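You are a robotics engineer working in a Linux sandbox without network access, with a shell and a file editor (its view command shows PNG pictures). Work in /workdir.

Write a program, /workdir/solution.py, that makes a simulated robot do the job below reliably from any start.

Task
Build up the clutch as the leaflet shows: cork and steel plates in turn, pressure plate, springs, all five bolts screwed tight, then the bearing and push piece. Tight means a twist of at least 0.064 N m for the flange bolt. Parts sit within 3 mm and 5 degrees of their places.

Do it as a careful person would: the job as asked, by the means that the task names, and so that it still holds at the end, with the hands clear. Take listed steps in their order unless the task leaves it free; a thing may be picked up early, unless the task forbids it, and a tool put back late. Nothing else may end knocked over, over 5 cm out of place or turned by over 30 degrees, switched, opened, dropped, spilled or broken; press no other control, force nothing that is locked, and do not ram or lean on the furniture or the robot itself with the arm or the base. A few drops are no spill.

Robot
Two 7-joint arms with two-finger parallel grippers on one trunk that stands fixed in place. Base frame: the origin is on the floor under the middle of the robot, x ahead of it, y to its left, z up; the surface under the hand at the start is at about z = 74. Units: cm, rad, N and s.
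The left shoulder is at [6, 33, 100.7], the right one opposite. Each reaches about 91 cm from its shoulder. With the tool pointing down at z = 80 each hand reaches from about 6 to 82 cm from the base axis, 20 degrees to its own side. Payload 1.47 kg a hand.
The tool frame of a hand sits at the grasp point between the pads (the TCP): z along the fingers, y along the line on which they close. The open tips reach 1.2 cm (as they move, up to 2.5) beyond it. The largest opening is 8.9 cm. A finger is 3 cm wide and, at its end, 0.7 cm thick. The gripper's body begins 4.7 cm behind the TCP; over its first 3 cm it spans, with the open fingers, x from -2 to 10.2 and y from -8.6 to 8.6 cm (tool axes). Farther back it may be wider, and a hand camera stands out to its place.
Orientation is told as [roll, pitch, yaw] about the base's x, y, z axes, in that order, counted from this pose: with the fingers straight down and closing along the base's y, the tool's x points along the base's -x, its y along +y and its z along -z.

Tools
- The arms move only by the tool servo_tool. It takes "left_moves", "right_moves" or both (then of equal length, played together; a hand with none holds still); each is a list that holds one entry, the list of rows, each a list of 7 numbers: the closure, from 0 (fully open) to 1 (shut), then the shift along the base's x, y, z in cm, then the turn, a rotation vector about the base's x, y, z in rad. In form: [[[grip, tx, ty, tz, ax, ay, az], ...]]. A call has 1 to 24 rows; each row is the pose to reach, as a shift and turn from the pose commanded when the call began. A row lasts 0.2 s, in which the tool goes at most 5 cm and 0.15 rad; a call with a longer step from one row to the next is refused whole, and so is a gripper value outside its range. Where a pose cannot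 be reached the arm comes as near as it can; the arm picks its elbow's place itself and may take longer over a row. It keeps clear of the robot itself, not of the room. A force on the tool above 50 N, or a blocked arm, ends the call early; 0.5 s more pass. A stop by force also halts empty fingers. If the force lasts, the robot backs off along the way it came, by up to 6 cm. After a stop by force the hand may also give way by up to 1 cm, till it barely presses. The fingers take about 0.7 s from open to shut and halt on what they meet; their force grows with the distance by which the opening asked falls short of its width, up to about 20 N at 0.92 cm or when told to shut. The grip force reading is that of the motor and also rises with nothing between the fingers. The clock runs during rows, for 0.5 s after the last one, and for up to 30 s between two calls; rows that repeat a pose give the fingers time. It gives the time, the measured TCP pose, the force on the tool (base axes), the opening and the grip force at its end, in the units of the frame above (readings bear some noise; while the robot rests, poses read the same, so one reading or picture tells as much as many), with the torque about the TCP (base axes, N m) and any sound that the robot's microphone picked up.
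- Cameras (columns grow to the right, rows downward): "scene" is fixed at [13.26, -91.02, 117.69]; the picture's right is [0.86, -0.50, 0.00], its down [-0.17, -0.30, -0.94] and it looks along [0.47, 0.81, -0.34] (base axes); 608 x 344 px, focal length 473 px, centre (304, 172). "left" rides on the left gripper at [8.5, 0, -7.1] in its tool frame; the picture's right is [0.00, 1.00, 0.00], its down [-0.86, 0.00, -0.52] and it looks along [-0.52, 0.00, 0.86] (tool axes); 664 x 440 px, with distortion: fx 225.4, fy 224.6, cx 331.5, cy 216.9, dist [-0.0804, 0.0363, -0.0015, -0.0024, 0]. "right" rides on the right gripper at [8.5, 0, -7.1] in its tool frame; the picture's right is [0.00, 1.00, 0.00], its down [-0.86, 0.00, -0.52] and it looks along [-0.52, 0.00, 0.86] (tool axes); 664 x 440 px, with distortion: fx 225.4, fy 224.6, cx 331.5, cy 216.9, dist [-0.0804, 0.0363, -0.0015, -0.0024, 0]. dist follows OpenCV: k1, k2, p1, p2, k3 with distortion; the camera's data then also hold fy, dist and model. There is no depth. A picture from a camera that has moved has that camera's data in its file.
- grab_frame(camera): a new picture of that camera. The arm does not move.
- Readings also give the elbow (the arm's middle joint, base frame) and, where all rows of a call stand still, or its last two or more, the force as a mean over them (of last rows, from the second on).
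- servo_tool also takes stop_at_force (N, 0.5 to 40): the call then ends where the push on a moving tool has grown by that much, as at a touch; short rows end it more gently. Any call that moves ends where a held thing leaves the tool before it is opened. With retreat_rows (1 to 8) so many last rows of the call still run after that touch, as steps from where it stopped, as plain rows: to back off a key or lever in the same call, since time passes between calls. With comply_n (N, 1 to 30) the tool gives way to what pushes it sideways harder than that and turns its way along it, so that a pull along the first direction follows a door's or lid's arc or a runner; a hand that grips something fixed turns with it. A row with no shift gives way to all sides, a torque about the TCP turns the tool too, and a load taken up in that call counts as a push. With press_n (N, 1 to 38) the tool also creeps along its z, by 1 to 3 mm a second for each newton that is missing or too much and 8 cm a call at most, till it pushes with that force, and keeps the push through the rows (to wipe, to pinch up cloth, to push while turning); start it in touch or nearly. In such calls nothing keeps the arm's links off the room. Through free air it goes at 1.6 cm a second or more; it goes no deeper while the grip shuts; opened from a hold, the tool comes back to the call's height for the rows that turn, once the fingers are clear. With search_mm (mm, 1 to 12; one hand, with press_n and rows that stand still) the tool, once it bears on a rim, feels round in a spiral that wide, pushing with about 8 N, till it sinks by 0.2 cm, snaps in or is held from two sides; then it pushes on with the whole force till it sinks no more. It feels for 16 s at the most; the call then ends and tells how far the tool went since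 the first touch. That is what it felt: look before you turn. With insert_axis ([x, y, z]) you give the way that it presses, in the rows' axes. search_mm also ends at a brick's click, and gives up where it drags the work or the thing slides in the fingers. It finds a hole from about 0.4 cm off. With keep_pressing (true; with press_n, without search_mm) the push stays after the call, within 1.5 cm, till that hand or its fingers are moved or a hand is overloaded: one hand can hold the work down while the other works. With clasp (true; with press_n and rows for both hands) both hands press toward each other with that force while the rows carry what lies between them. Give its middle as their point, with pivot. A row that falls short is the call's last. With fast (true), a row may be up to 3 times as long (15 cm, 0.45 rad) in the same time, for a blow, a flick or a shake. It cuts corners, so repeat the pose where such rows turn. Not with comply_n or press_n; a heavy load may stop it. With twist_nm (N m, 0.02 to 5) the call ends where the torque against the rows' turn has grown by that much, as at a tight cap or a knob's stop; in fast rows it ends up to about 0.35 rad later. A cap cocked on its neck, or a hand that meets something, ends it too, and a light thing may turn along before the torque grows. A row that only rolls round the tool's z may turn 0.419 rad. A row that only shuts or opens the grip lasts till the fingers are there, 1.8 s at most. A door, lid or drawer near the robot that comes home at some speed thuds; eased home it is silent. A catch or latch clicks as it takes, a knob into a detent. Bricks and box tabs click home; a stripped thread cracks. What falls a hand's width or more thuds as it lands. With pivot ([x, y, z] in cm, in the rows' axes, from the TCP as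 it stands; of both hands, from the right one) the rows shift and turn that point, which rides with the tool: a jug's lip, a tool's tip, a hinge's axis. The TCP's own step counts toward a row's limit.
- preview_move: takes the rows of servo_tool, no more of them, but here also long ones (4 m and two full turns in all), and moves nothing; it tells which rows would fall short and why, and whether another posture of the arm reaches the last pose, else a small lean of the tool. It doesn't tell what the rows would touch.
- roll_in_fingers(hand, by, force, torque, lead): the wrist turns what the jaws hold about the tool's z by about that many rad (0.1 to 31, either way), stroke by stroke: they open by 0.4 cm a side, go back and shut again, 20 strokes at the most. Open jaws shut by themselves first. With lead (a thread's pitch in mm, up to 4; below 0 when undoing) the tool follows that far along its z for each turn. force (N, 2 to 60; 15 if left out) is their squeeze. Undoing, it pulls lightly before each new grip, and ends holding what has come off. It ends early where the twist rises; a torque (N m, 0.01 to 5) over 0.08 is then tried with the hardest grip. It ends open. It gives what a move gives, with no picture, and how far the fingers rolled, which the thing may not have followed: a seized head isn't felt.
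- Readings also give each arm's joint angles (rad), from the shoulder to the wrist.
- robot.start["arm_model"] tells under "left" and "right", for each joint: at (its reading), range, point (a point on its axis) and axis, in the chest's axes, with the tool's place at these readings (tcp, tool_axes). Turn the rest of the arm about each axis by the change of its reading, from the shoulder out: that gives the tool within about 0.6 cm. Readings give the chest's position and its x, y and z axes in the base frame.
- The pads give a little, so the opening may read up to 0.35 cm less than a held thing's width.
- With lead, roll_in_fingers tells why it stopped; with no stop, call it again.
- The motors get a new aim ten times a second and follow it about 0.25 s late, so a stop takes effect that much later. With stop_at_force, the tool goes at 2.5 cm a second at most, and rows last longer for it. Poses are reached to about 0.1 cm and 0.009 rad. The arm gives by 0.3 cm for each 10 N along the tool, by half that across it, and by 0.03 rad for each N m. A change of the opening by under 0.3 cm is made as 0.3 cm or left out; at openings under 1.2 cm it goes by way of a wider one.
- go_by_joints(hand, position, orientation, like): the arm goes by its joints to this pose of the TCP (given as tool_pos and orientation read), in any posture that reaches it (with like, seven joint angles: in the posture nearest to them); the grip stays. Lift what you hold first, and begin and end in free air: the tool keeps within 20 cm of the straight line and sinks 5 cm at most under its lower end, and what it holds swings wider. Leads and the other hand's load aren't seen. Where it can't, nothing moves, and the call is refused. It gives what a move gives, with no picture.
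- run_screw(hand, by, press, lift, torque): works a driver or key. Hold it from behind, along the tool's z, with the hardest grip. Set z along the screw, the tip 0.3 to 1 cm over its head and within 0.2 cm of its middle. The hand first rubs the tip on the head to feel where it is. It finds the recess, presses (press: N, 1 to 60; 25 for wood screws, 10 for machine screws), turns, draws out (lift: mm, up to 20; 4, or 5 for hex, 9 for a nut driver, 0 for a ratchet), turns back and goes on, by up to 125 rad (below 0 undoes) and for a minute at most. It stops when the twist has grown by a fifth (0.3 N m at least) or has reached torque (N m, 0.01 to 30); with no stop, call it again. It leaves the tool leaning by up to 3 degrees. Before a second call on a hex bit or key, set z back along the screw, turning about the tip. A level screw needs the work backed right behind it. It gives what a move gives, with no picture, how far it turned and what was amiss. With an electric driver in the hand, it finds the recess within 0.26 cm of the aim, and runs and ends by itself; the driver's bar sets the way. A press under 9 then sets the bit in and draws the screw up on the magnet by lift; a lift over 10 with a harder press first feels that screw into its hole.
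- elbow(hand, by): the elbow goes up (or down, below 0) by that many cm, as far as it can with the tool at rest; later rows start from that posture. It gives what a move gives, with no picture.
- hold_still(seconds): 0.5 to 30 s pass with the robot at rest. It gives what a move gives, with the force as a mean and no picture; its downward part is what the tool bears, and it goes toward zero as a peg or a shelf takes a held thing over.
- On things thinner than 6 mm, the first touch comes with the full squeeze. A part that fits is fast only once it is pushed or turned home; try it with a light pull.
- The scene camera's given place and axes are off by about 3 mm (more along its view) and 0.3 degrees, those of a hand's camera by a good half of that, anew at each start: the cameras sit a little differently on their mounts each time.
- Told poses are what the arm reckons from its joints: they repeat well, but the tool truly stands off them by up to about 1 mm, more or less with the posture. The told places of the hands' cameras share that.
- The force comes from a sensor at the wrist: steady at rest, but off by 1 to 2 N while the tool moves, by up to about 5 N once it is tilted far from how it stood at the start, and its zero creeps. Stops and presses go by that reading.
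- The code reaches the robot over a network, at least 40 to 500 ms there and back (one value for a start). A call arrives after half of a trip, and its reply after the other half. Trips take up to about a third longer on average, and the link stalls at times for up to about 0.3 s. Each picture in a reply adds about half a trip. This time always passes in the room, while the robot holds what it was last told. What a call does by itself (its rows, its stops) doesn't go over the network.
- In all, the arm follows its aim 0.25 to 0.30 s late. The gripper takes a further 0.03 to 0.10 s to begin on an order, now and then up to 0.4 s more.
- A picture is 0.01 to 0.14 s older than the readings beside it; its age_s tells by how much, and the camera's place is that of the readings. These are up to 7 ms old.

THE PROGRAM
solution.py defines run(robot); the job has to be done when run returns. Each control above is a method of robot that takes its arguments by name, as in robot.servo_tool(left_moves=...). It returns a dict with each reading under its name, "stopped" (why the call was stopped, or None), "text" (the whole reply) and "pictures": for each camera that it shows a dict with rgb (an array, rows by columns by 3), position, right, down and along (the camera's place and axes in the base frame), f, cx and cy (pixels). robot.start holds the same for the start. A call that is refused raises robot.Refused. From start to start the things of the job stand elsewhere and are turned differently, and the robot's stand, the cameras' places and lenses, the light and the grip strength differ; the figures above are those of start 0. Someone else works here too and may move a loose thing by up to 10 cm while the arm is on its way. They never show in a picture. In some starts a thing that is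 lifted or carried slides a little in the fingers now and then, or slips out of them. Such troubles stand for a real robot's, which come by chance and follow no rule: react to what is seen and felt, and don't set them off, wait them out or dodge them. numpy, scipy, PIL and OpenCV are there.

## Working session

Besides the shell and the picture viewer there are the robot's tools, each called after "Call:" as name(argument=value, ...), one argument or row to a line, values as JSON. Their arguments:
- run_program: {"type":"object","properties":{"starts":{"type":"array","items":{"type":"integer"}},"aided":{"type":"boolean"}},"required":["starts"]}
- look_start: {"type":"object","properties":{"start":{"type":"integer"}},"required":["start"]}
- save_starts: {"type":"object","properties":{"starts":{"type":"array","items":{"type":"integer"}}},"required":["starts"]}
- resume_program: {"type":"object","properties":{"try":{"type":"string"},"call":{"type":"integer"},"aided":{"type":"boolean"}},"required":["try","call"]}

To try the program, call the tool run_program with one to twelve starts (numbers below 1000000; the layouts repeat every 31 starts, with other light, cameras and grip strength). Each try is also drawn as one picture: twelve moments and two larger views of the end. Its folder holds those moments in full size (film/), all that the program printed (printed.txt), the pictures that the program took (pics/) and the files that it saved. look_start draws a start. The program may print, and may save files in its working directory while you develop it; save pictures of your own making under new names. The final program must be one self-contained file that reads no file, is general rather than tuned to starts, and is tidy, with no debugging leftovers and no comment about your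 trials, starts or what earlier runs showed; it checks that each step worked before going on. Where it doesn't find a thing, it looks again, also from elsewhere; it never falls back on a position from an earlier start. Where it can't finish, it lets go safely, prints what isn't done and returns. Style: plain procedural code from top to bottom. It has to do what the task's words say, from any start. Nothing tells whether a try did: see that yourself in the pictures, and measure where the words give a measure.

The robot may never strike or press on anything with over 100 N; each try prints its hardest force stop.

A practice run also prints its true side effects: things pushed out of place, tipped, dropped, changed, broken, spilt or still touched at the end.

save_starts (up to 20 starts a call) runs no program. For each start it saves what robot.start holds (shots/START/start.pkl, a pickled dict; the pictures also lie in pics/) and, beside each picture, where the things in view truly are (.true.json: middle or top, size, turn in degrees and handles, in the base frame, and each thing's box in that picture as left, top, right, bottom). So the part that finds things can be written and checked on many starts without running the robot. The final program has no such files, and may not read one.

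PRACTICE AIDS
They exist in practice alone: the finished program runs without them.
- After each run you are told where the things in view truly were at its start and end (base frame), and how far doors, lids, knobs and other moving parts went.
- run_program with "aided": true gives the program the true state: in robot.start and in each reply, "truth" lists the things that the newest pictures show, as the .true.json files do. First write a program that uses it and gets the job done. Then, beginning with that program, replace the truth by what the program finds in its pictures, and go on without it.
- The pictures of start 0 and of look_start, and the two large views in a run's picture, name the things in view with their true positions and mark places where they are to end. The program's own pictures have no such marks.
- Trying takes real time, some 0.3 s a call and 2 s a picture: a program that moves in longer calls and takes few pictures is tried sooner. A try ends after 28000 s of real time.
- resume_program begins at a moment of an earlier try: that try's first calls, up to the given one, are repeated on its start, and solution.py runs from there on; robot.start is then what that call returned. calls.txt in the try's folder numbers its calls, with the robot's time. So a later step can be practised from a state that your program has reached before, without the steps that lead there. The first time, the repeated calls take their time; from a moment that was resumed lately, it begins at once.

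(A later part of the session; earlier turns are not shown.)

View /workdir/view/a.png

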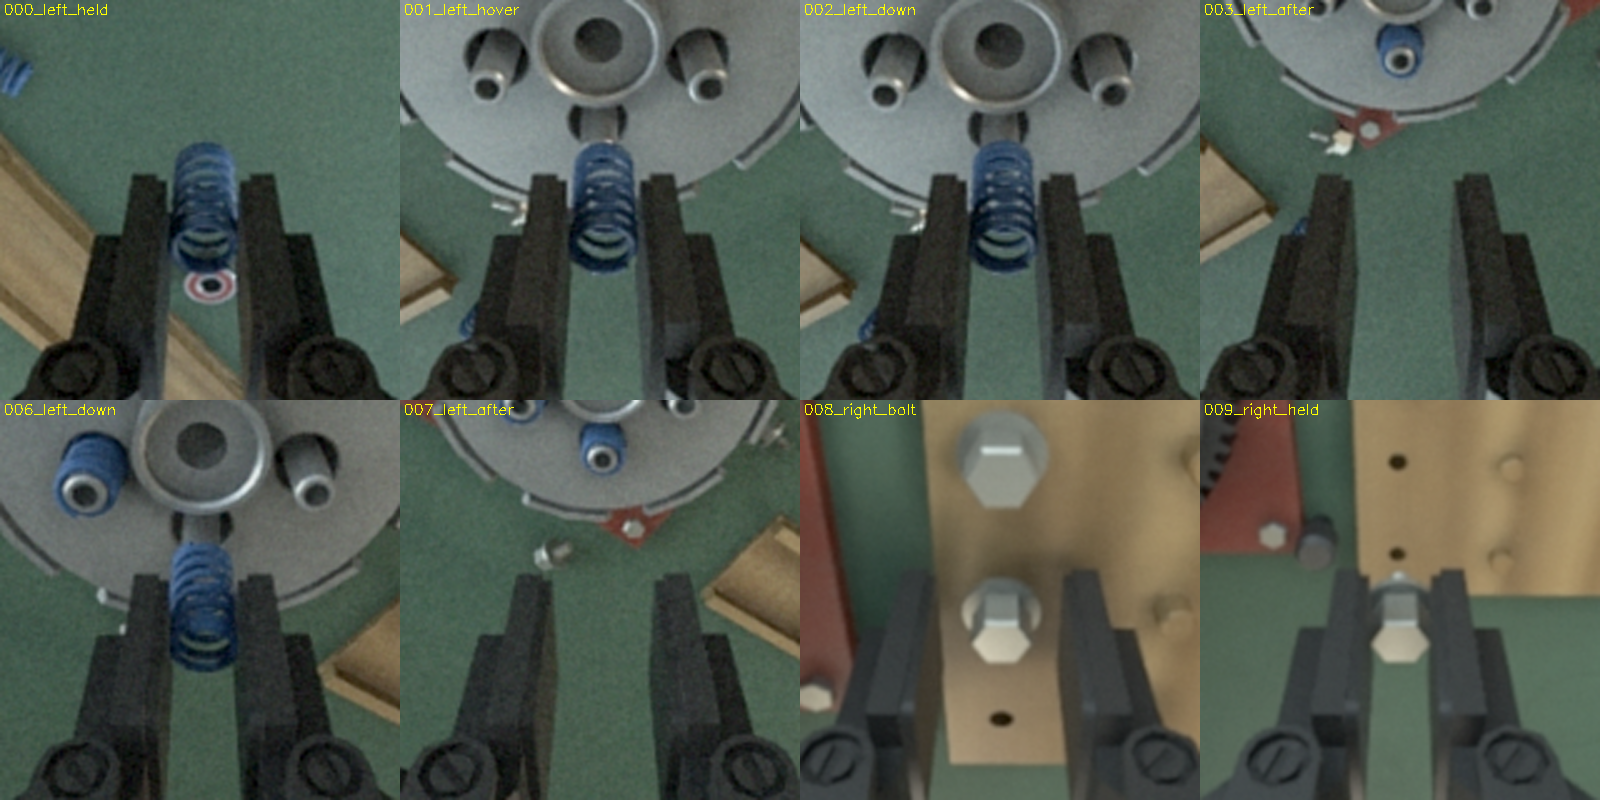

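```bash
cd /workdir; ls; ls dev runs; cat dev/m1.py; echo ------; cat dev/e3.py
```

```text
dev
pics
runs
shots
solution.py
start0
view
dev:
all_truth.txt
base.py
e1.py
e2.py
e3.py
kin.py
m1.py
show.py
t1.py
t2.py
util.py
v1.py

runs:
002_start1
004_start0
005_start0
006_start0
006_start31
006_start62
006_start93
007_start0
008_start0
009_start0
import numpy as np, cv2, pickle, time
from scipy.spatial.transform import Rotation as Rot
R0 = np.diag([-1., 1., -1.]); UP=np.array([0,0,1.])
S = {}
def log(*a):
    open('log.txt','a').write('%.0f '%S['r'].get('time',0)+' '.join(str(np.round(x,3)) if isinstance(x,(np.ndarray,float)) else str(x) for x in a)+'\n')
def rot(v): return cv2.Rodrigues(np.asarray(v,float))[0]
def rz(a): return rot([0,0,a])
def ry(a): return rot([0,a,0])
def rx(a): return rot([a,0,0])
def rv(R): return Rot.from_matrix(R).as_rotvec()
def pol(a,r=1.): return np.array([r*np.cos(a),r*np.sin(a),0])
def init(robot):
    S['robot']=robot; S['r']=dict(robot.start); S['n']=0
    S['grip']={h:(1. if S['r'][h+'_gripper_force']>5 else 1-S['r'][h+'_finger_gap']/8.88) for h in('left','right')}
    S['arm']=robot.start.get('arm_model') or pickle.loads(ARM)
def upd(r):
    S['r'].update(r); return r
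def pose(h):
    r=S['r']; return np.array(r[h+'_tool_pos']), Rot.from_euler('xyz',r[h+'_orientation']).as_matrix()@R0
def fk(h,q):
    m=S['arm'][h]; R=np.eye(3); t=np.array([0,0,100.7]); P=[];A=[]
    for i in range(7):
        p=R@m['point'][i]+t; a=R@m['axis'][i]; P.append(p);A.append(a)
        Q=rot(a*(q[i]-m['at'][i])); R=Q@R; t=Q@(t-p)+p
    return R@m['tcp']+t,R@np.array(m['tool_axes']).T,np.array(P),np.array(A)
def ik(h,p,R):
    s=1 if h=='right' else -1
    rng=np.array(S['arm'][h]['range']); az=np.arctan2(p[1]+33*s,p[0]-6)
    q=np.array([s*az,.4,0,1.6,0,1.2,0]); Q=fk(h,q)[1]
    w=Q.T@R; q[6]=np.arctan2(w[1,0]-w[0,1],w[0,0]+w[1,1])*np.sign(fk(h,q)[3][6]@Q[:,2])
    for k in range(60):
        x,Q,P,A=fk(h,q)
        e=np.r_[(p-x)/30,rv(R@Q.T)]
        if np.linalg.norm(e)<1e-4: break
        J=np.vstack([np.cross(A,x-P).T/30,A.T])*[1,1,.1,1,1,1,1]
        dq=J.T@np.linalg.solve(J@J.T+1e-4*np.eye(6),e)*[1,1,.1,1,1,1,1]
        q=q+dq*min(1,.4/max(1e-9,abs(dq).max())); q[6]=(q[6]+np.pi)%(2*np.pi)-np.pi
    ok=np.linalg.norm(e)<1e-3 and (q>rng[:,0]+.1).all() and (q<rng[:,1]-.1).all()
    return q,ok
def travel(h,p,R):
    q,ok=ik(h,np.array(p,float),R)
    if not ok: log('IK not ok',q)
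    r=upd(S['robot'].go_by_joints(hand=h,position=[float(x) for x in p],orientation=[float(x) for x in Rot.from_matrix(R@R0).as_euler('xyz')],like=[float(x) for x in q]))
    return r
def move(h,p=None,R=None,gap=None,step=4.,astep=.14,hold=0,**kw):
    p0,Ra=pose(h)
    p=p0 if p is None else np.array(p,float); R=Ra if R is None else R
    if gap is not None: S['grip'][h]=float(np.clip(1-gap/8.88,0,1))
    d=p-p0; w=rv(R@Ra.T)
    n=int(min(24-hold,max(1,np.ceil(np.linalg.norm(d)/step),np.ceil(np.linalg.norm(w)/astep))))
    rows=[[S['grip'][h],*(d*(i+1)/n),*(w*(i+1)/n)] for i in range(n)]; rows+=[rows[-1]]*hold
    r=upd(S['robot'].servo_tool(**{h+'_moves':[[[float(x) for x in row] for row in rows]]},**kw))
    if r['stopped']: log('  stopped',r['stopped'][:110])
    return r
def st(h,n=''):
    r=S['r']; log(n,r[h+'_tool_pos'],r[h+'_orientation'],'gap',r[h+'_finger_gap'],r[h+'_gripper_force'],'F',r[h+'_contact_force'],r[h+'_ft_torque'])
def extra(r):
    log('   ',[l for l in r['text'].split('\n') if not any(k in l.split(':')[0] for k in('time','left_','right_','chest','joints allow'))])
def fine(h,p,R,tol=.05):
    for k in range(4):
        p0,Ra=pose(h)
        if np.linalg.norm(p-p0)<tol and np.linalg.norm(rv(R@Ra.T))<.006: break
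        g=1 if np.linalg.norm(p-p0)>.3 else .6
        move(h,p0+g*(p-p0),rot(g*rv(R@Ra.T))@Ra)
def go(h,p,R,gap=None,safe=92):
    p0,Ra=pose(h)
    if p0[2]<safe-2: move(h,[p0[0],p0[1],safe])
    travel(h,[p[0],p[1],max(safe,p[2])],R)
    return move(h,p,R,gap)
def shot(h,name=''):
    r=S['robot'].grab_frame(camera=h)
    pic=r['pictures'][h]
    pickle.dump({'pic':pic,'r':{k:v for k,v in S['r'].items() if k not in('pictures',)},'truth':r.get('truth')},open('p%03d_%s_%s.pkl'%(S['n'],h,name),'wb')); S['n']+=1
    S['truth']=r.get('truth')
    return pic
def near(name,p):
    T=[t for t in S['truth'] or [] if name in t['name']]
    if T:
        t=min(T,key=lambda t:np.linalg.norm(np.array(t['centre'])-p)); log('   TRUTH',t['name'],t['centre'],t['yaw'],t['tilt'],t['foot_top_z']); return t
CAM=np.array([8.5,0,-7.1])
def look(h,target,dist,yaw=0.,pitch=0.,name='',gap=None):
    R=rz(yaw)@ry(pitch)@R0
    go(h,np.array(target)-R@np.array([-.52,0,.854])*dist-R@CAM,R,gap)
    return shot(h,name)
ARM=b'\x80\x04\x95\xad\x06\x00\x00\x00\x00\x00\x00}\x94(\x8c\x04left\x94}\x94(\x8c\x02at\x94]\x94(G?\xe7\xcf\x18\x00\xa7\xc5\xacG\xbf\xdc\xdf\xf8"\xbb\xec\xabG\xbf\xd7\x1cm\x1e\x10\x8c?G@\x01\x1aQ\x19\xce\x07_G\xbf\xc4\n(w\xeeN\'G?\xf6\xe83\xc6\x00)\xf1G\xc0\x05\x9e\xa8\x97c^te\x8c\x05range\x94]\x94(]\x94(G\xc0\x08oD\x91)\x88\x90G@\x08oD\x91)\x88\x90e]\x94(G\xc0\x002V\xff\xc1\x15\xdfG@\x00y\xd5\xe4\xa3\x83\'e]\x94(G\xc0\x08oD\x91)\x88\x90G@\x08oD\x91)\x88\x90e]\x94(G\xbf\xaa\xce\xee\x0f<\xb3\xe5G@\tE\xbc\x01\xa3n/e]\x94(G\xc0\x08oD\x91)\x88\x90G@\x08oD\x91)\x88\x90e]\x94(G\xbf\xfa\x87i\xec,\xe4eG@\x08\xda\x80If{_e]\x94(G\xc0\x08oD\x91)\x88\x90G@\x08oD\x91)\x88\x90ee\x8c\x05point\x94]\x94(]\x94(G@\x18\x00\x00\x00\x00\x00\x00G@@\x80\x00\x00\x00\x00\x00G\x00\x00\x00\x00\x00\x00\x00\x00e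]\x94(G@\x18\x00\x00\x00\x00\x00\x00G@@\x80\x00\x00\x00\x00\x00G\x00\x00\x00\x00\x00\x00\x00\x00e]\x94(G\xc0\x0b333333G@D\xd333333G@:^\xb8Q\xeb\x85\x1fe]\x94(G?\xf1\xc2\x8f\\(\xf5\xc3G@D\x02\x8f\\(\xf5\xc3G@<\x82\x8f\\(\xf5\xc3e]\x94(G@@\xa6fffffG@:E\x1e\xb8Q\xeb\x85G@?Q\xeb\x85\x1e\xb8Re]\x94(G@@\xa6fffffG@:E\x1e\xb8Q\xeb\x85G@?Q\xeb\x85\x1e\xb8Re]\x94(G@D\x15\xc2\x8f\\(\xf6G@7\x0c\xcc\xcc\xcc\xcc\xcdG@5\x9c(\xf5\xc2\x8f\\ee\x8c\x04axis\x94]\x94(]\x94(G\x00\x00\x00\x00\x00\x00\x00\x00G\x00\x00\x00\x00\x00\x00\x00\x00G\xbf\xf0\x00\x00\x00\x00\x00\x00e]\x94(G?\xe5\xab\x9fU\x9b=\x08G?\xe7\x8b\xacq\x0c\xb2\x96G\x00\x00\x00\x00\x00\x00\x00\x00e]\x94(G?\xd4\x87\xfc\xb9#\xa2\x9cG\xbf\xd2\xe61\xf8\xa0\x90.G\xbf\xec\xcc\xcc\xcc\xcc\xcc\xcde]\x94(G?\xd9\x93\x0b\xe0\xde\xd2\x89G?\xec\xeaJ\x8c\x15L\x98G\xbf\xc3\xb6E\xa1\xca\xc0\x83e]\x94(G\xbf\xec\xb0\xf2{\xb2\xfe\xc5G?\xda\xe61\xf8\xa0\x90.G?\xc1\xd7\xdb\xf4\x87\xfc\xb9e]\x94(G?\xdb+\x02\x0cI\xba^G?\xec\xf9\tk\xb9\x8c~G?3\xa9*0U2ae]\x94(G?C\xa9*0U2aG\xbfC\xa9*0U2aG?\xf0\x00\x00\x00\x00\x00\x00ee\x8c\x06slides\x94]\x94(\x89\x89\x89\x89\x89\x89\x89e\x8c\x03tcp\x94]\x94(G@D\x14z\xe1G\xae\x14G@7\x0c\xcc\xcc\xcc\xcc\xcdG@\x1a\x85\x1e\xb8Q\xeb\x85e\x8c\ttool_axes\x94]\x94(]\x94(G\xbf\xf0\x00\x00\x00\x00\x00\x00G\xbfF\xf0\x06\x8d\xb8\xba\xc7G?C\xa9*0U2ae]\x94(G\xbfF\xf0\x06\x8d\xb8\xba\xc7G?\xf0\x00\x00\x00\x00\x00\x00G?C\xa9*0U2ae]\x94(G\xbfC\xa9*0U2aG?C\xa9*0U2aG\xbf\xf0\x00\x00\x00\x00\x00\x00eeu\x8c\x05right\x94}\x94(h\x03]\x94(G?\xfc<\xf2\xcf\x95\xd4\xe9G\xbf\xd6ej\xbd\xe3\xfb\xbdG\xbf\xf2\xcb\xe6\x1c\xff\xeb\x07G?\xffeu:>\xc0/G\xbf\xd5JM++\xfd\xb5G?\xf5M\xddn\x04\xc0YG\xc0\x03\x94\xc9\x85\xf0oieh\x05]\x94(]\x94(G\xc0\x08oD\x91)\x88\x90G@\x08oD\x91)\x88\x90e]\x94(G\xc0\x002V\xff\xc1\x15\xdfG@\x00y\xd5\xe4\xa3\x83\'e]\x94(G\xc0\x08oD\x91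)\x88\x90G@\x08oD\x91)\x88\x90e]\x94(G\xbf\xaa\xce\xee\x0f<\xb3\xe5G@\tE\xbc\x01\xa3n/e]\x94(G\xc0\x08oD\x91)\x88\x90G@\x08oD\x91)\x88\x90e]\x94(G\xbf\xfa\x87i\xec,\xe4eG@\x08\xda\x80If{_e]\x94(G\xc0\x08oD\x91)\x88\x90G@\x08oD\x91)\x88\x90eeh\x0e]\x94(]\x94(G@\x18\x00\x00\x00\x00\x00\x00G\xc0@\x80\x00\x00\x00\x00\x00G\x00\x00\x00\x00\x00\x00\x00\x00e]\x94(G@\x18\x00\x00\x00\x00\x00\x00G\xc0@\x80\x00\x00\x00\x00\x00G\x00\x00\x00\x00\x00\x00\x00\x00e]\x94(G@\x1f\xc2\x8f\\(\xf5\xc3G\xc0En\x14z\xe1G\xaeG@;\x85\x1e\xb8Q\xeb\x85e]\x94(G@(\xa3\xd7\n=p\xa4G\xc0D\x07\xae\x14z\xe1HG@<8Q\xeb\x85\x1e\xb8e]\x94(G@Dl\xcc\xcc\xcc\xcc\xcdG\xc03\x99\x99\x99\x99\x99\x9aG@;@\x00\x00\x00\x00\x00e]\x94(G@Dl\xcc\xcc\xcc\xcc\xcdG\xc03\x99\x99\x99\x99\x99\x9aG@;@\x00\x00\x00\x00\x00e]\x94(G@GZ\xe1G\xae\x14{G\xc0-z\xe1G\xae\x14{G@1\x8f\\(\xf5\xc2\x8feeh\x17]\x94(]\x94(G\x00\x00\x00\x00\x00\x00\x00\x00G\x00\x00\x00\x00\x00\x00\x00\x00G?\xf0\x00\x00\x00\x00\x00\x00e]\x94(G\xbf\xefe\xfd\x8a\xda\xb9\xf5G\xbf\xc8\xb0\xf2{\xb2\xfe\xc5G\x00\x00\x00\x00\x00\x00\x00\x00e]\x94(G?\xb0\xeb\xed\xfaC\xfe]G\xbf\xd5\x897K\xc6\xa7\xf0G?\xee\x0f\x90\x96\xbb\x98\xc8e]\x94(G\xbf\xe1u\x8e!\x96R\xbdG?\xe8\xd4\xfd\xf3\xb6E\xa2G?\xd4?\xe5\xc9\x1d\x14\xe4e]\x94(G?\xe7\xe7l\x8bC\x95\x81G?\xe3\xe3S\xf7\xce\xd9\x17G\xbf\xce8\x86YJ\xf4\xf1e]\x94(G\xbf\xe4y=\xd9\x7fb\xb7G?\xe8\x98_\x06\xf6\x94FG\xbfPbM\xd2\xf1\xa9\xfce]\x94(G?V\xf0\x06\x8d\xb8\xba\xc7G\xbf*6\xe2\xeb\x1cC-G\xbf\xf0\x00\x00\x00\x00\x00\x00eeh ]\x94(\x89\x89\x89\x89\x89\x89\x89eh"]\x94(G@G]p\xa3\xd7\n=G\xc0-\x80\x00\x00\x00\x00\x00G@\x04\xa3\xd7\n=p\xa4eh$]\x94(]\x94(G\xbf\xf0\x00\x00\x00\x00\x00\x00G\xbf*6\xe2\xeb\x1cC-G\xbfV\xf0\x06\x8d\xb8\xba\xc7e]\x94(G\xbf*6\xe2\xeb\x1cC-G?\xf0\x00\x00\x00\x00\x00\x00G\xbf*6\xe2\xeb\x1cC-e]\x94(G?V\xf0\x06\x8d\xb8\xba\xc7G\xbf*6\xe2\xeb\x1cC-G\xbf\xf0\x00\x00\x00\x00\x00\x00eeuu.'
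------
C=np.array([56.5,0,0])
def park(h):
    s=1 if h=='left' else -1
    p,R=pose(h)
    if p[2]<90: move(h,[p[0],p[1],92])
    travel(h,[42,40*s,97],rz(1.2*s)@R0)
def spring(h,c,top,k,yaw,yaw2):
    R=rz(yaw)@R0; go(h,[*c,top-.9+2.54],R,2.8,safe=88); move(h,gap=0); st(h,'spring')
    move(h,pose(h)[0]+UP*8); shot(h,'held'); t=near('spring',pose(h)[0]-UP*3); p1,R1=pose(h); rel=R1.T@(np.array(t['centre'])-p1)
    R2=rz(yaw2)@R0; P=C+pol(np.radians(72*k),2.9); p2=P+UP*84.6-R2@rel
    go(h,p2,R2); fine(h,p2,R2); shot(h,'hover'); near('spring',P+UP*84)
    move(h,p2-UP*3,R2,step=.2,stop_at_force=2); st(h,'down'); shot(h,'down'); near('spring',P+UP*82)
    move(h,gap=2.1); move(h,pose(h)[0]+UP*6); shot(h,'after'); near('spring',P+UP*82)
def run(robot):
    init(robot); park('right')
    spring('left',(38.1,20),77.2,2,1.,np.radians(144))
    spring('left',(56.7,19.3),77.2,3,1.,np.radians(216))
    park('left'); h='right'
    R=rz(-1.57)@R0
    go(h,[69,-4,75.75+2.53],R,2.6,safe=88); shot(h,'bolt'); move(h,gap=0); st(h,'bolt'); move(h,pose(h)[0]+UP*8); shot(h,'held'); t=near('bolt',pose(h)[0]-UP*3)
    p1,R1=pose(h); rel=R1.T@(np.array(t['centre'])-p1)
    P=C+pol(np.radians(216),2.9); p2=P+UP*84.3-R@rel
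    go(h,p2,R); fine(h,p2,R); shot(h,'hover'); near('bolt',P+UP*84)
    move(h,p2-UP*2,R,step=.1,stop_at_force=3); st(h,'down'); shot(h,'down'); near('bolt',P+UP*84)
    r=move(h,hold=4,press_n=6); st(h,'press'); extra(r); shot(h,'down'); near('bolt',P+UP*84)
    for by in (3,6.28,12.56,31):
        r=upd(robot.roll_in_fingers(hand=h,by=by,lead=1.,torque=.1)); st(h,'roll'); extra(r); log(r['stopped']); shot(h,'roll'); near('bolt',P+UP*84); near('spring',P+UP*81)
        if r['stopped']: break
```

```bash
cd /workdir; cat dev/v1.py; echo -----; cat dev/util.py; echo ----; cat dev/show.py; echo ---; cat dev/e2.py
```

```text
from scipy.optimize import least_squares
from scipy.ndimage import gaussian_filter1d, map_coordinates
def unit(v): return v/np.linalg.norm(v,axis=-1,keepdims=True)
def circle(r,n,z=0.,a0=0.):
    a=a0+np.arange(n)*2*np.pi/n; return np.stack([r*np.cos(a),r*np.sin(a),z+0*a],1)
class View:
    def __init__(s,pic,tool=None,gap=8.88,fix=np.zeros(6)):
        s.pic=pic; s.rgb=pic['rgb'].astype(np.float32); s.gap=gap; s.tool=tool; s.set(fix)
    def set(s,fix):
        A=np.array([s.pic['right'],s.pic['down'],s.pic['along']],float).T
        s.pos=np.array(s.pic['position'])+A@fix[:3]; s.A=A@rot(fix[3:])
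    def project(s,P):
        c=(P-s.pos)@s.A; z=np.maximum(c[...,2],.5); x=c[...,0]/z; y=c[...,1]/z; p=s.pic
        k1,k2,p1,p2,k3=p['dist']; r=np.minimum(x*x+y*y,4); g=1+k1*r+k2*r*r+k3*r**3
        return np.stack([p['f']*(x*g+2*p1*x*y+p2*(r+2*x*x))+p['cx'],p['fy']*(y*g+p1*(r+2*y*y)+2*p2*x*y)+p['cy']],-1)
    def sample(s,uv,img=None):
        img=s.rgb if img is None else img
        m=uv.reshape(-1,uv.shape[-2],2).astype(np.float32)
        return cv2.remap(img,m,None,cv2.INTER_LINEAR,borderMode=cv2.BORDER_REPLICATE).reshape(*uv.shape[:-1],*img.shape[2:])
    def free(s):
        if not hasattr(s,'mask'):
            m=np.ones(s.rgb.shape[:2],np.uint8); m[368:]=0; g=s.gap/2; tip=tip_reach(s.gap); p,R=s.tool
            for sg in (-1,1):
                for (y0,y1,z0),(y2,y3,z1),x in (((0,.7,0),(0,.75,-2.1),1.5),((0,1.35,-2.1),(0,1.35,-4.7),1.5),((0,2.2,-3.6),(-1,5,-7),1.9)):
                    c=[[sx*x,sg*(g+y),tip+z] for sx in(-1,1) for y,z in((y0,z0),(y1,z0),(y2,z1),(y3,z1))]
                    cv2.fillConvexPoly(m,cv2.convexHull(s.project(np.array(c)@R.T+p).round().astype(np.int32)),0)
            s.mask=cv2.erode(m,np.ones((7,7),np.uint8),borderValue=0).astype(np.float32)
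        return s.mask
def tip_reach(gap): return np.interp(gap,[0,1.8,3.6,5.3,7,8.9],[2.48,2.54,2.48,2.28,1.9,1.26])
def ring_outline(kind):
    n,r0,r1,w=(8,5.9,6.45,.6) if kind=='cork' else (12,4.7,4.35,.4)
    P=[];N=[]
    for r,sg in ((5.9,1),(4.7,-1)):
        c=circle(r,96,a0=.03)
        if r==r0: c=c[np.abs(np.sin((np.arctan2(c[:,1],c[:,0])+np.pi/n)%(2*np.pi/n)-np.pi/n))*r>w+.15]
        P+=list(c); N+=list(sg*c/r)
    for k in range(n):
        R=rz(2*np.pi*k/n); m=np.sqrt(r0**2-w*w)
        for y in (-.4*w,.4*w): P.append(R@[r1,y,0]); N.append(R@[np.sign(r1-r0),0,0])
        for sg in(-1,1):
            for f in(.4,.55,.7): P.append(R@[m+f*(r1-m),sg*w,0]); N.append(R@[0,sg,0])
    return np.array(P),np.array(N)
def find_edges(v,P,N,reach):
    uv=v.project(P); n=v.project(P+.02*N)-uv
    t=unit(v.project(P+.02*np.cross(N,v.up))-uv); m=np.stack([t[:,1],-t[:,0]],1); n=m*np.sign((m*n).sum(1))[:,None]
    s=np.arange(-reach-2,reach+2.01,.25)
    prof=sum(v.sample(uv[:,None]+s[None,:,None]*n[:,None]+k*t[:,None]) for k in(-.8,0,.8))/3
    g=np.linalg.norm(gaussian_filter1d(prof,2.4,axis=1,order=1),axis=2)*4
    peak=(g>=np.roll(g,1,1))&(g>np.roll(g,-1,1))&(np.abs(s)<=reach)
    sc=np.sqrt(g)*peak*np.exp(-.5*(s/reach)**2); k=sc.argmax(1).clip(1,len(s)-2); i=np.arange(len(P))
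    a,b,c=g[i,k-1],g[i,k],g[i,k+1]
    off=s[k]+.25*np.clip(.5*(a-c)/np.minimum(a-2*b+c,-1e-6),-1,1)
    w=np.minimum(b/8,1)*(sc.max(1)>0)*(v.sample(uv[None],v.free())[0]>.9)
    return uv+off[:,None]*n,n,w
def ring_edges(v,kind,c,R,reach):
    P,N=ring_outline(kind); W=P@R.T+c; M=N@R.T
    k=(unit(v.pos-W)*M).sum(1)<.12
    v.up=R[:,2]
    return (P[k],*find_edges(v,W[k],M[k],reach))
-----
import pickle, json, glob, numpy as np, cv2
def load(s): return pickle.load(open(f'/workdir/shots/{s}/start.pkl','rb'))
def truth(s):
    out=[]
    for c in ('scene','right','left'):
        for t in json.load(open(f'/workdir/shots/{s}/pics/000_{c}.true.json'))['things']:
            if not any(o['name']==t['name'] and o['centre']==t['centre'] for o in out): out.append(t)
    return out
def save(n,rgb): cv2.imwrite('/workdir/view/'+n+'.png',np.ascontiguousarray(rgb[...,::-1]))
def pk(run,pat): return [pickle.load(open(f,'rb')) for f in sorted(glob.glob(f'/workdir/runs/{run}*/**/{pat}',recursive=True))]
def up(im,k): return cv2.resize(im,None,fx=k,fy=k,interpolation=cv2.INTER_CUBIC)
def grid(ims,n):
    h=max(i.shape[0] for i in ims); w=max(i.shape[1] for i in ims)
    ims=[np.pad(i,((0,h-i.shape[0]),(0,w-i.shape[1]),(0,0))) for i in ims]
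    ims=ims+[ims[0]*0]*(-len(ims)%n)
    return np.vstack([np.hstack(ims[i:i+n]) for i in range(0,len(ims),n)])
def proj(pic,P):
    d=np.asarray(P,float)-pic['position']
    z=d@pic['along']; z=np.where(z<0.1,0.1,z); x=d@pic['right']/z; y=d@pic['down']/z
    if 'dist' in pic:
        k1,k2,p1,p2,k3=pic['dist']; r=x*x+y*y; g=1+k1*r+k2*r*r+k3*r**3
        x,y=x*g+2*p1*x*y+p2*(r+2*x*x), y*g+p1*(r+2*y*y)+2*p2*x*y
    return np.stack([pic['f']*x+pic['cx'],pic.get('fy',pic['f'])*y+pic['cy']],-1)
def ortho(pic,c,z,half,res=0.025,img=None):
    g=np.arange(-half,half+1e-6,res); X,Y=np.meshgrid(g,g,indexing='ij')
    uv=proj(pic,np.stack([c[0]+X,c[1]+Y,X*0+z],-1)).astype(np.float32)
    return cv2.remap(pic['rgb'] if img is None else img,uv[...,0],uv[...,1],cv2.INTER_CUBIC)
def ticks(im,half,res=0.025):
    im=im.copy()
    for k in range(-int(half),int(half)+1):
        for j in range(-int(half),int(half)+1):
            cv2.drawMarker(im,(int(round((k+half)/res)),int(round((j+half)/res))),(255,255,0) if k or j else (255,0,0),cv2.MARKER_CROSS,5)
    return im
def ray(pic,uv):
    K=np.array([[pic['f'],0,pic['cx']],[0,pic.get('fy',pic['f']),pic['cy']],[0,0,1]])
    n=cv2.undistortPointsIter(np.array(uv,float).reshape(-1,1,2),K,np.array(pic.get('dist',np.zeros(5)),float),None,None,(3,30,1e-8)).reshape(-1,2)
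    d=n[:,:1]*pic['right']+n[:,1:]*pic['down']+pic['along']
    return d/np.linalg.norm(d,axis=1,keepdims=True)
def tri(obs):
    A=np.zeros((3,3));b=np.zeros(3)
    for pic,uv in obs:
        d=ray(pic,uv)[0]; M=np.eye(3)-np.outer(d,d); A+=M; b+=M@pic['position']
    p=np.linalg.solve(A,b)
    return p,[np.round(proj(pic,p)-uv,1) for pic,uv in obs]
----
import sys
from util import *
run=sys.argv[1]; pats=sys.argv[2].split(','); box=eval(sys.argv[3]) if len(sys.argv)>3 else (170,330,250,410); k=float(sys.argv[4]) if len(sys.argv)>4 else 2.5; n=int(sys.argv[5]) if len(sys.argv)>5 else 4
ims=[]
for p in pats:
    for f in sorted(glob.glob(f'/workdir/runs/{run}*/p{p}*.pkl')):
        d=pickle.load(open(f,'rb')); rgb=d['pic']['rgb']
        im=up((255*(rgb[box[0]:box[1],box[2]:box[3]]/255.)**.75).astype(np.uint8),k); cv2.putText(im,f.split('/')[-1][1:-4],(3,14),0,.5,(255,255,0),1); ims.append(im)
save('a',grid(ims,n))
---
C=np.array([56.5,0,0])
def park(h):
    s=1 if h=='left' else -1
    p,R=pose(h)
    if p[2]<90: move(h,[p[0],p[1],92])
    travel(h,[42,40*s,97],rz(1.2*s)@R0)
def ring(h,c,yaw,kind,a,tilt=0):
    sym=np.radians(45 if kind=='cork' else 30)
    a=np.radians(a); s=1 if h=='left' else -1
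    R=ry(-tilt)@rz(a+np.pi/2)@R0
    tip=np.array([*c,75.05])+pol(a,5.2); p=tip-R[:,2]*2.52
    if not ik(h,p,R)[1] or abs(ik(h,p,R)[0][6])>2.7: R=R@rz(np.pi)
    go(h,p+UP*2,R,2.9,safe=89); move(h,p,R,step=1); st(h,'at ring')
    move(h,gap=0); st(h,'shut')
    move(h,p+UP*12,R,step=2); shot(h,'held'); t=near(kind,p+UP*10); p1,R1=pose(h)
    rel=R1.T@(np.array(t['centre'])-p1); y=np.radians(t['yaw'])
    d=np.radians(108*s if not tilt else 108*s)-a; d=np.round((y+d)/sym)*sym-y
    R2=rz(d)@R1
    p2=C+UP*81.2-R2@rel
    go(h,p2+UP*3.5,R2); st(h,'hover'); shot(h,'hover'); near(kind,C+UP*83)
    move(h,p2+UP*.8,R2,step=1); fine(h,p2+UP*.8,R2,.07)
    r=move(h,p2-UP*.8,R2,step=.15,stop_at_force=2); st(h,'touch'); shot(h,'touch'); near(kind,C+UP*82)
    r=move(h,gap=S['r'][h+'_finger_gap']+.6); st(h,'open')
    move(h,pose(h)[0]+UP*9); shot(h,'after'); near(kind,C+UP*81)
def run(robot):
    init(robot)
    park('right'); h='left'
    R=rz(1.)@R0
    go(h,[69.4,17.7,80],R,3.); move(h,gap=0); st(h,'spring'); go(h,[38,20,79],R,safe=88); move(h,[38,20,78],step=.15,stop_at_force=2); st(h,'down'); move(h,gap=3); shot(h,'spr'); near('spring',np.array([38,20,75]))
    ring('left',(51.1,38.6),-65,'cork',90); park('left')
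    ring('right',(51.1,-36.7),-56,'steel',-89); park('right')
    ring('left',(67.1,38.4),-13,'cork',90); park('left')
    ring('right',(74.4,-37.2),-37,'steel',-90,.28); park('right')
    ring('left',(50.9,22.6),-91,'cork',90); park('left')
    ring('right',(50.8,-20.7),-78,'steel',-89); park('right')
    ring('left',(66.9,22.4),-39,'cork',90); park('left')
    h='right'; a=np.radians(-73+18+18)
    R=rz(a-np.pi/2)@R0
    go(h,[71.5,-19,76.4+2.5],R,4.6); move(h,gap=0); st(h,'pp'); move(h,[71.5,-19,90],step=2); st(h,'pp up'); shot(h,'pp'); t=near('pressure',C); p1,R1=pose(h)
    rel=R1.T@(np.array(t['centre'])-p1); y=np.radians(t['yaw']+18); d=np.round(y/1.2566)*1.2566-y
    R2=rz(d)@R1; p2=C+UP*84.8-R2@rel
    go(h,p2,R2); fine(h,p2,R2); st(h,'hover'); shot(h,'hover'); near('pressure',C)
    move(h,p2-UP*4,R2,step=.2,stop_at_force=2); st(h,'touch'); shot(h,'touch'); near('pressure',C)
    r=move(h,gap=3.9); extra(r); st(h,'open'); move(h,pose(h)[0]+UP*6); shot(h,'after'); near('pressure',C)
```

```bash
cd /workdir; cat runs/009_start0/calls.txt | cut -c1-150 | sed -n 155,230p; cat runs/009_start0/log.txt | cut -c1-200
```

```text
155 240.3 s servo_tool
156 240.6 s grab_frame
157 245.3 s servo_tool
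158 245.6 s grab_frame
159 247.0 s servo_tool
160 248.4 s servo_tool
161 248.7 s grab_frame
162 252.3 s go_by_joints
163 253.9 s go_by_joints
164 255.4 s servo_tool
165 256.8 s servo_tool
166 258.1 s servo_tool
167 258.4 s grab_frame
168 259.8 s servo_tool
169 262.7 s go_by_joints
170 263.9 s servo_tool
171 264.9 s servo_tool
172 265.9 s servo_tool
173 266.3 s grab_frame
174 268.2 s servo_tool
175 268.5 s grab_frame
176 270.3 s servo_tool
177 271.6 s servo_tool
178 271.9 s grab_frame
179 275.1 s go_by_joints
180 276.5 s servo_tool
181 277.8 s servo_tool
182 279.1 s servo_tool
183 279.4 s grab_frame
184 281.0 s servo_tool
185 285.6 s go_by_joints
186 286.8 s servo_tool
187 287.8 s servo_tool
188 288.9 s servo_tool
189 289.9 s servo_tool
190 290.9 s servo_tool
191 291.2 s grab_frame
192 293.3 s servo_tool
193 293.6 s grab_frame
194 295.0 s servo_tool
195 296.4 s servo_tool
196 296.7 s grab_frame
197 301.7 s go_by_joints
198 305.1 s go_by_joints
199 307.3 s servo_tool
200 307.6 s grab_frame
201 309.8 s servo_tool
202 311.1 s servo_tool
203 311.5 s grab_frame
204 312.9 s servo_tool
205 314.3 s go_by_joints
206 315.5 s servo_tool
207 316.7 s servo_tool
208 317.8 s servo_tool
209 318.1 s grab_frame
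210 323.4 s servo_tool
211 323.7 s grab_frame
212 325.7 s servo_tool
213 326.0 s grab_frame
214 334.2 s roll_in_fingers
215 334.5 s grab_frame
216 337.3 s roll_in_fingers
217 337.6 s grab_frame
257 spring [38.04, 20.06, 78.85] [0.002, 0.0, 0.998] gap 1.55 20.1 F [0.0, 0.2, 0.0] [-0.02, 0.01, 0.0]
258    TRUTH clutch spring [38.1, 20.0, 83.6] 104.0 0 [81.9, 85.2]
266    TRUTH clutch spring [54.1, 1.6, 84.5] -169.0 0 [82.9, 86.1]
268   stopped stopped in row 5 (left hand): the force on the tool changed by as much as was asked; the commanded pose now li
268 down [54.1, 1.71, 87.32] [0.0, 0.002, 2.513] gap 1.55 19.6 F [0.0, 0.0, 0.1] [-0.01, 0.0, 0.0]
268    TRUTH clutch spring [54.1, 1.6, 84.1] -168.0 2 [82.5, 85.7]
272    TRUTH clutch spring [54.2, 1.7, 80.9] -167.0 0 [79.3, 82.5]
278 spring [56.7, 19.37, 78.75] [-0.002, -0.002, 1.0] gap 1.45 20.0 F [-0.2, 0.0, 0.0] [0.01, -0.01, 0.0]
279    TRUTH clutch spring [56.7, 19.2, 83.7] -101.0 1 [82.0, 85.3]
291    TRUTH clutch spring [54.2, -1.8, 84.6] 58.0 0 [83.0, 86.3]
293   stopped stopped in row 5 (left hand): the force on the tool changed by as much as was asked; the commanded pose now li
293 down [54.15, -1.74, 87.21] [0.0, 0.0, -2.513] gap 1.45 20.0 F [-0.2, 0.1, -0.2] [0.0, -0.01, 0.0]
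293    TRUTH clutch spring [54.2, -1.8, 84.1] 58.0 1 [82.4, 85.7]
296    TRUTH clutch spring [54.2, -1.7, 80.9] 56.0 0 [79.3, 82.5]
310 bolt [68.99, -3.85, 78.43] [-0.002, -0.002, -1.569] gap 1.4 20.3 F [-0.6, -0.5, 1.8] [0.04, -0.02, 0.0]
311    TRUTH flange bolt [49.9, 9.5, 74.9] 118.0 104 [73.5, 76.2]
313 IK not ok [ 0.259  1.064  0.     0.438  0.     1.639 -1.313]
318    TRUTH flange bolt [49.9, 9.5, 74.9] 118.0 104 [73.5, 76.2]
323 down [73.23, -15.17, 93.81] [0.0, 0.0, -1.569] gap 1.4 19.5 F [-0.3, -0.2, 0.2] [0.02, -0.04, 0.0]
323    TRUTH flange bolt [49.9, 9.5, 74.9] 118.0 104 [73.5, 76.2]
326 press [73.27, -15.19, 92.32] [0.0, 0.0, -1.569] gap 1.4 19.7 F [0.1, 0.0, 0.2] [0.0, 0.01, 0.0]
326     []
326    TRUTH flange bolt [49.9, 9.5, 74.9] 118.0 104 [73.5, 76.2]
334 roll [73.2, -15.26, 92.24] [0.005, -0.002, 1.712] gap 2.15 0.1 F [-0.2, -0.1, 0.4] [0.02, -0.04, -0.01]
334     ['heard: thud', 'fingers rolled: 3.002', 'strokes: 2']
334 None
334    TRUTH flange bolt [49.9, 9.5, 74.9] 118.0 104 [73.5, 76.2]
334    TRUTH clutch spring [54.2, -1.7, 80.9] 56.0 0 [79.3, 82.5]
337 roll [73.2, -15.26, 92.25] [0.005, -0.002, 1.712] gap 0.0 16.1 F [-0.1, 0.1, 0.3] [-0.01, -0.02, -0.01]
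337     ['fingers rolled: 0.0', 'strokes: 0', 'stopped: the jaws are shut, and hold nothing']
337 the jaws are shut, and hold nothing
337    TRUTH flange bolt [49.9, 9.5, 74.9] 118.0 104 [73.5, 76.2]
337    TRUTH clutch spring [54.2, -1.7, 80.9] 56.0 0 [79.3, 82.5]
```

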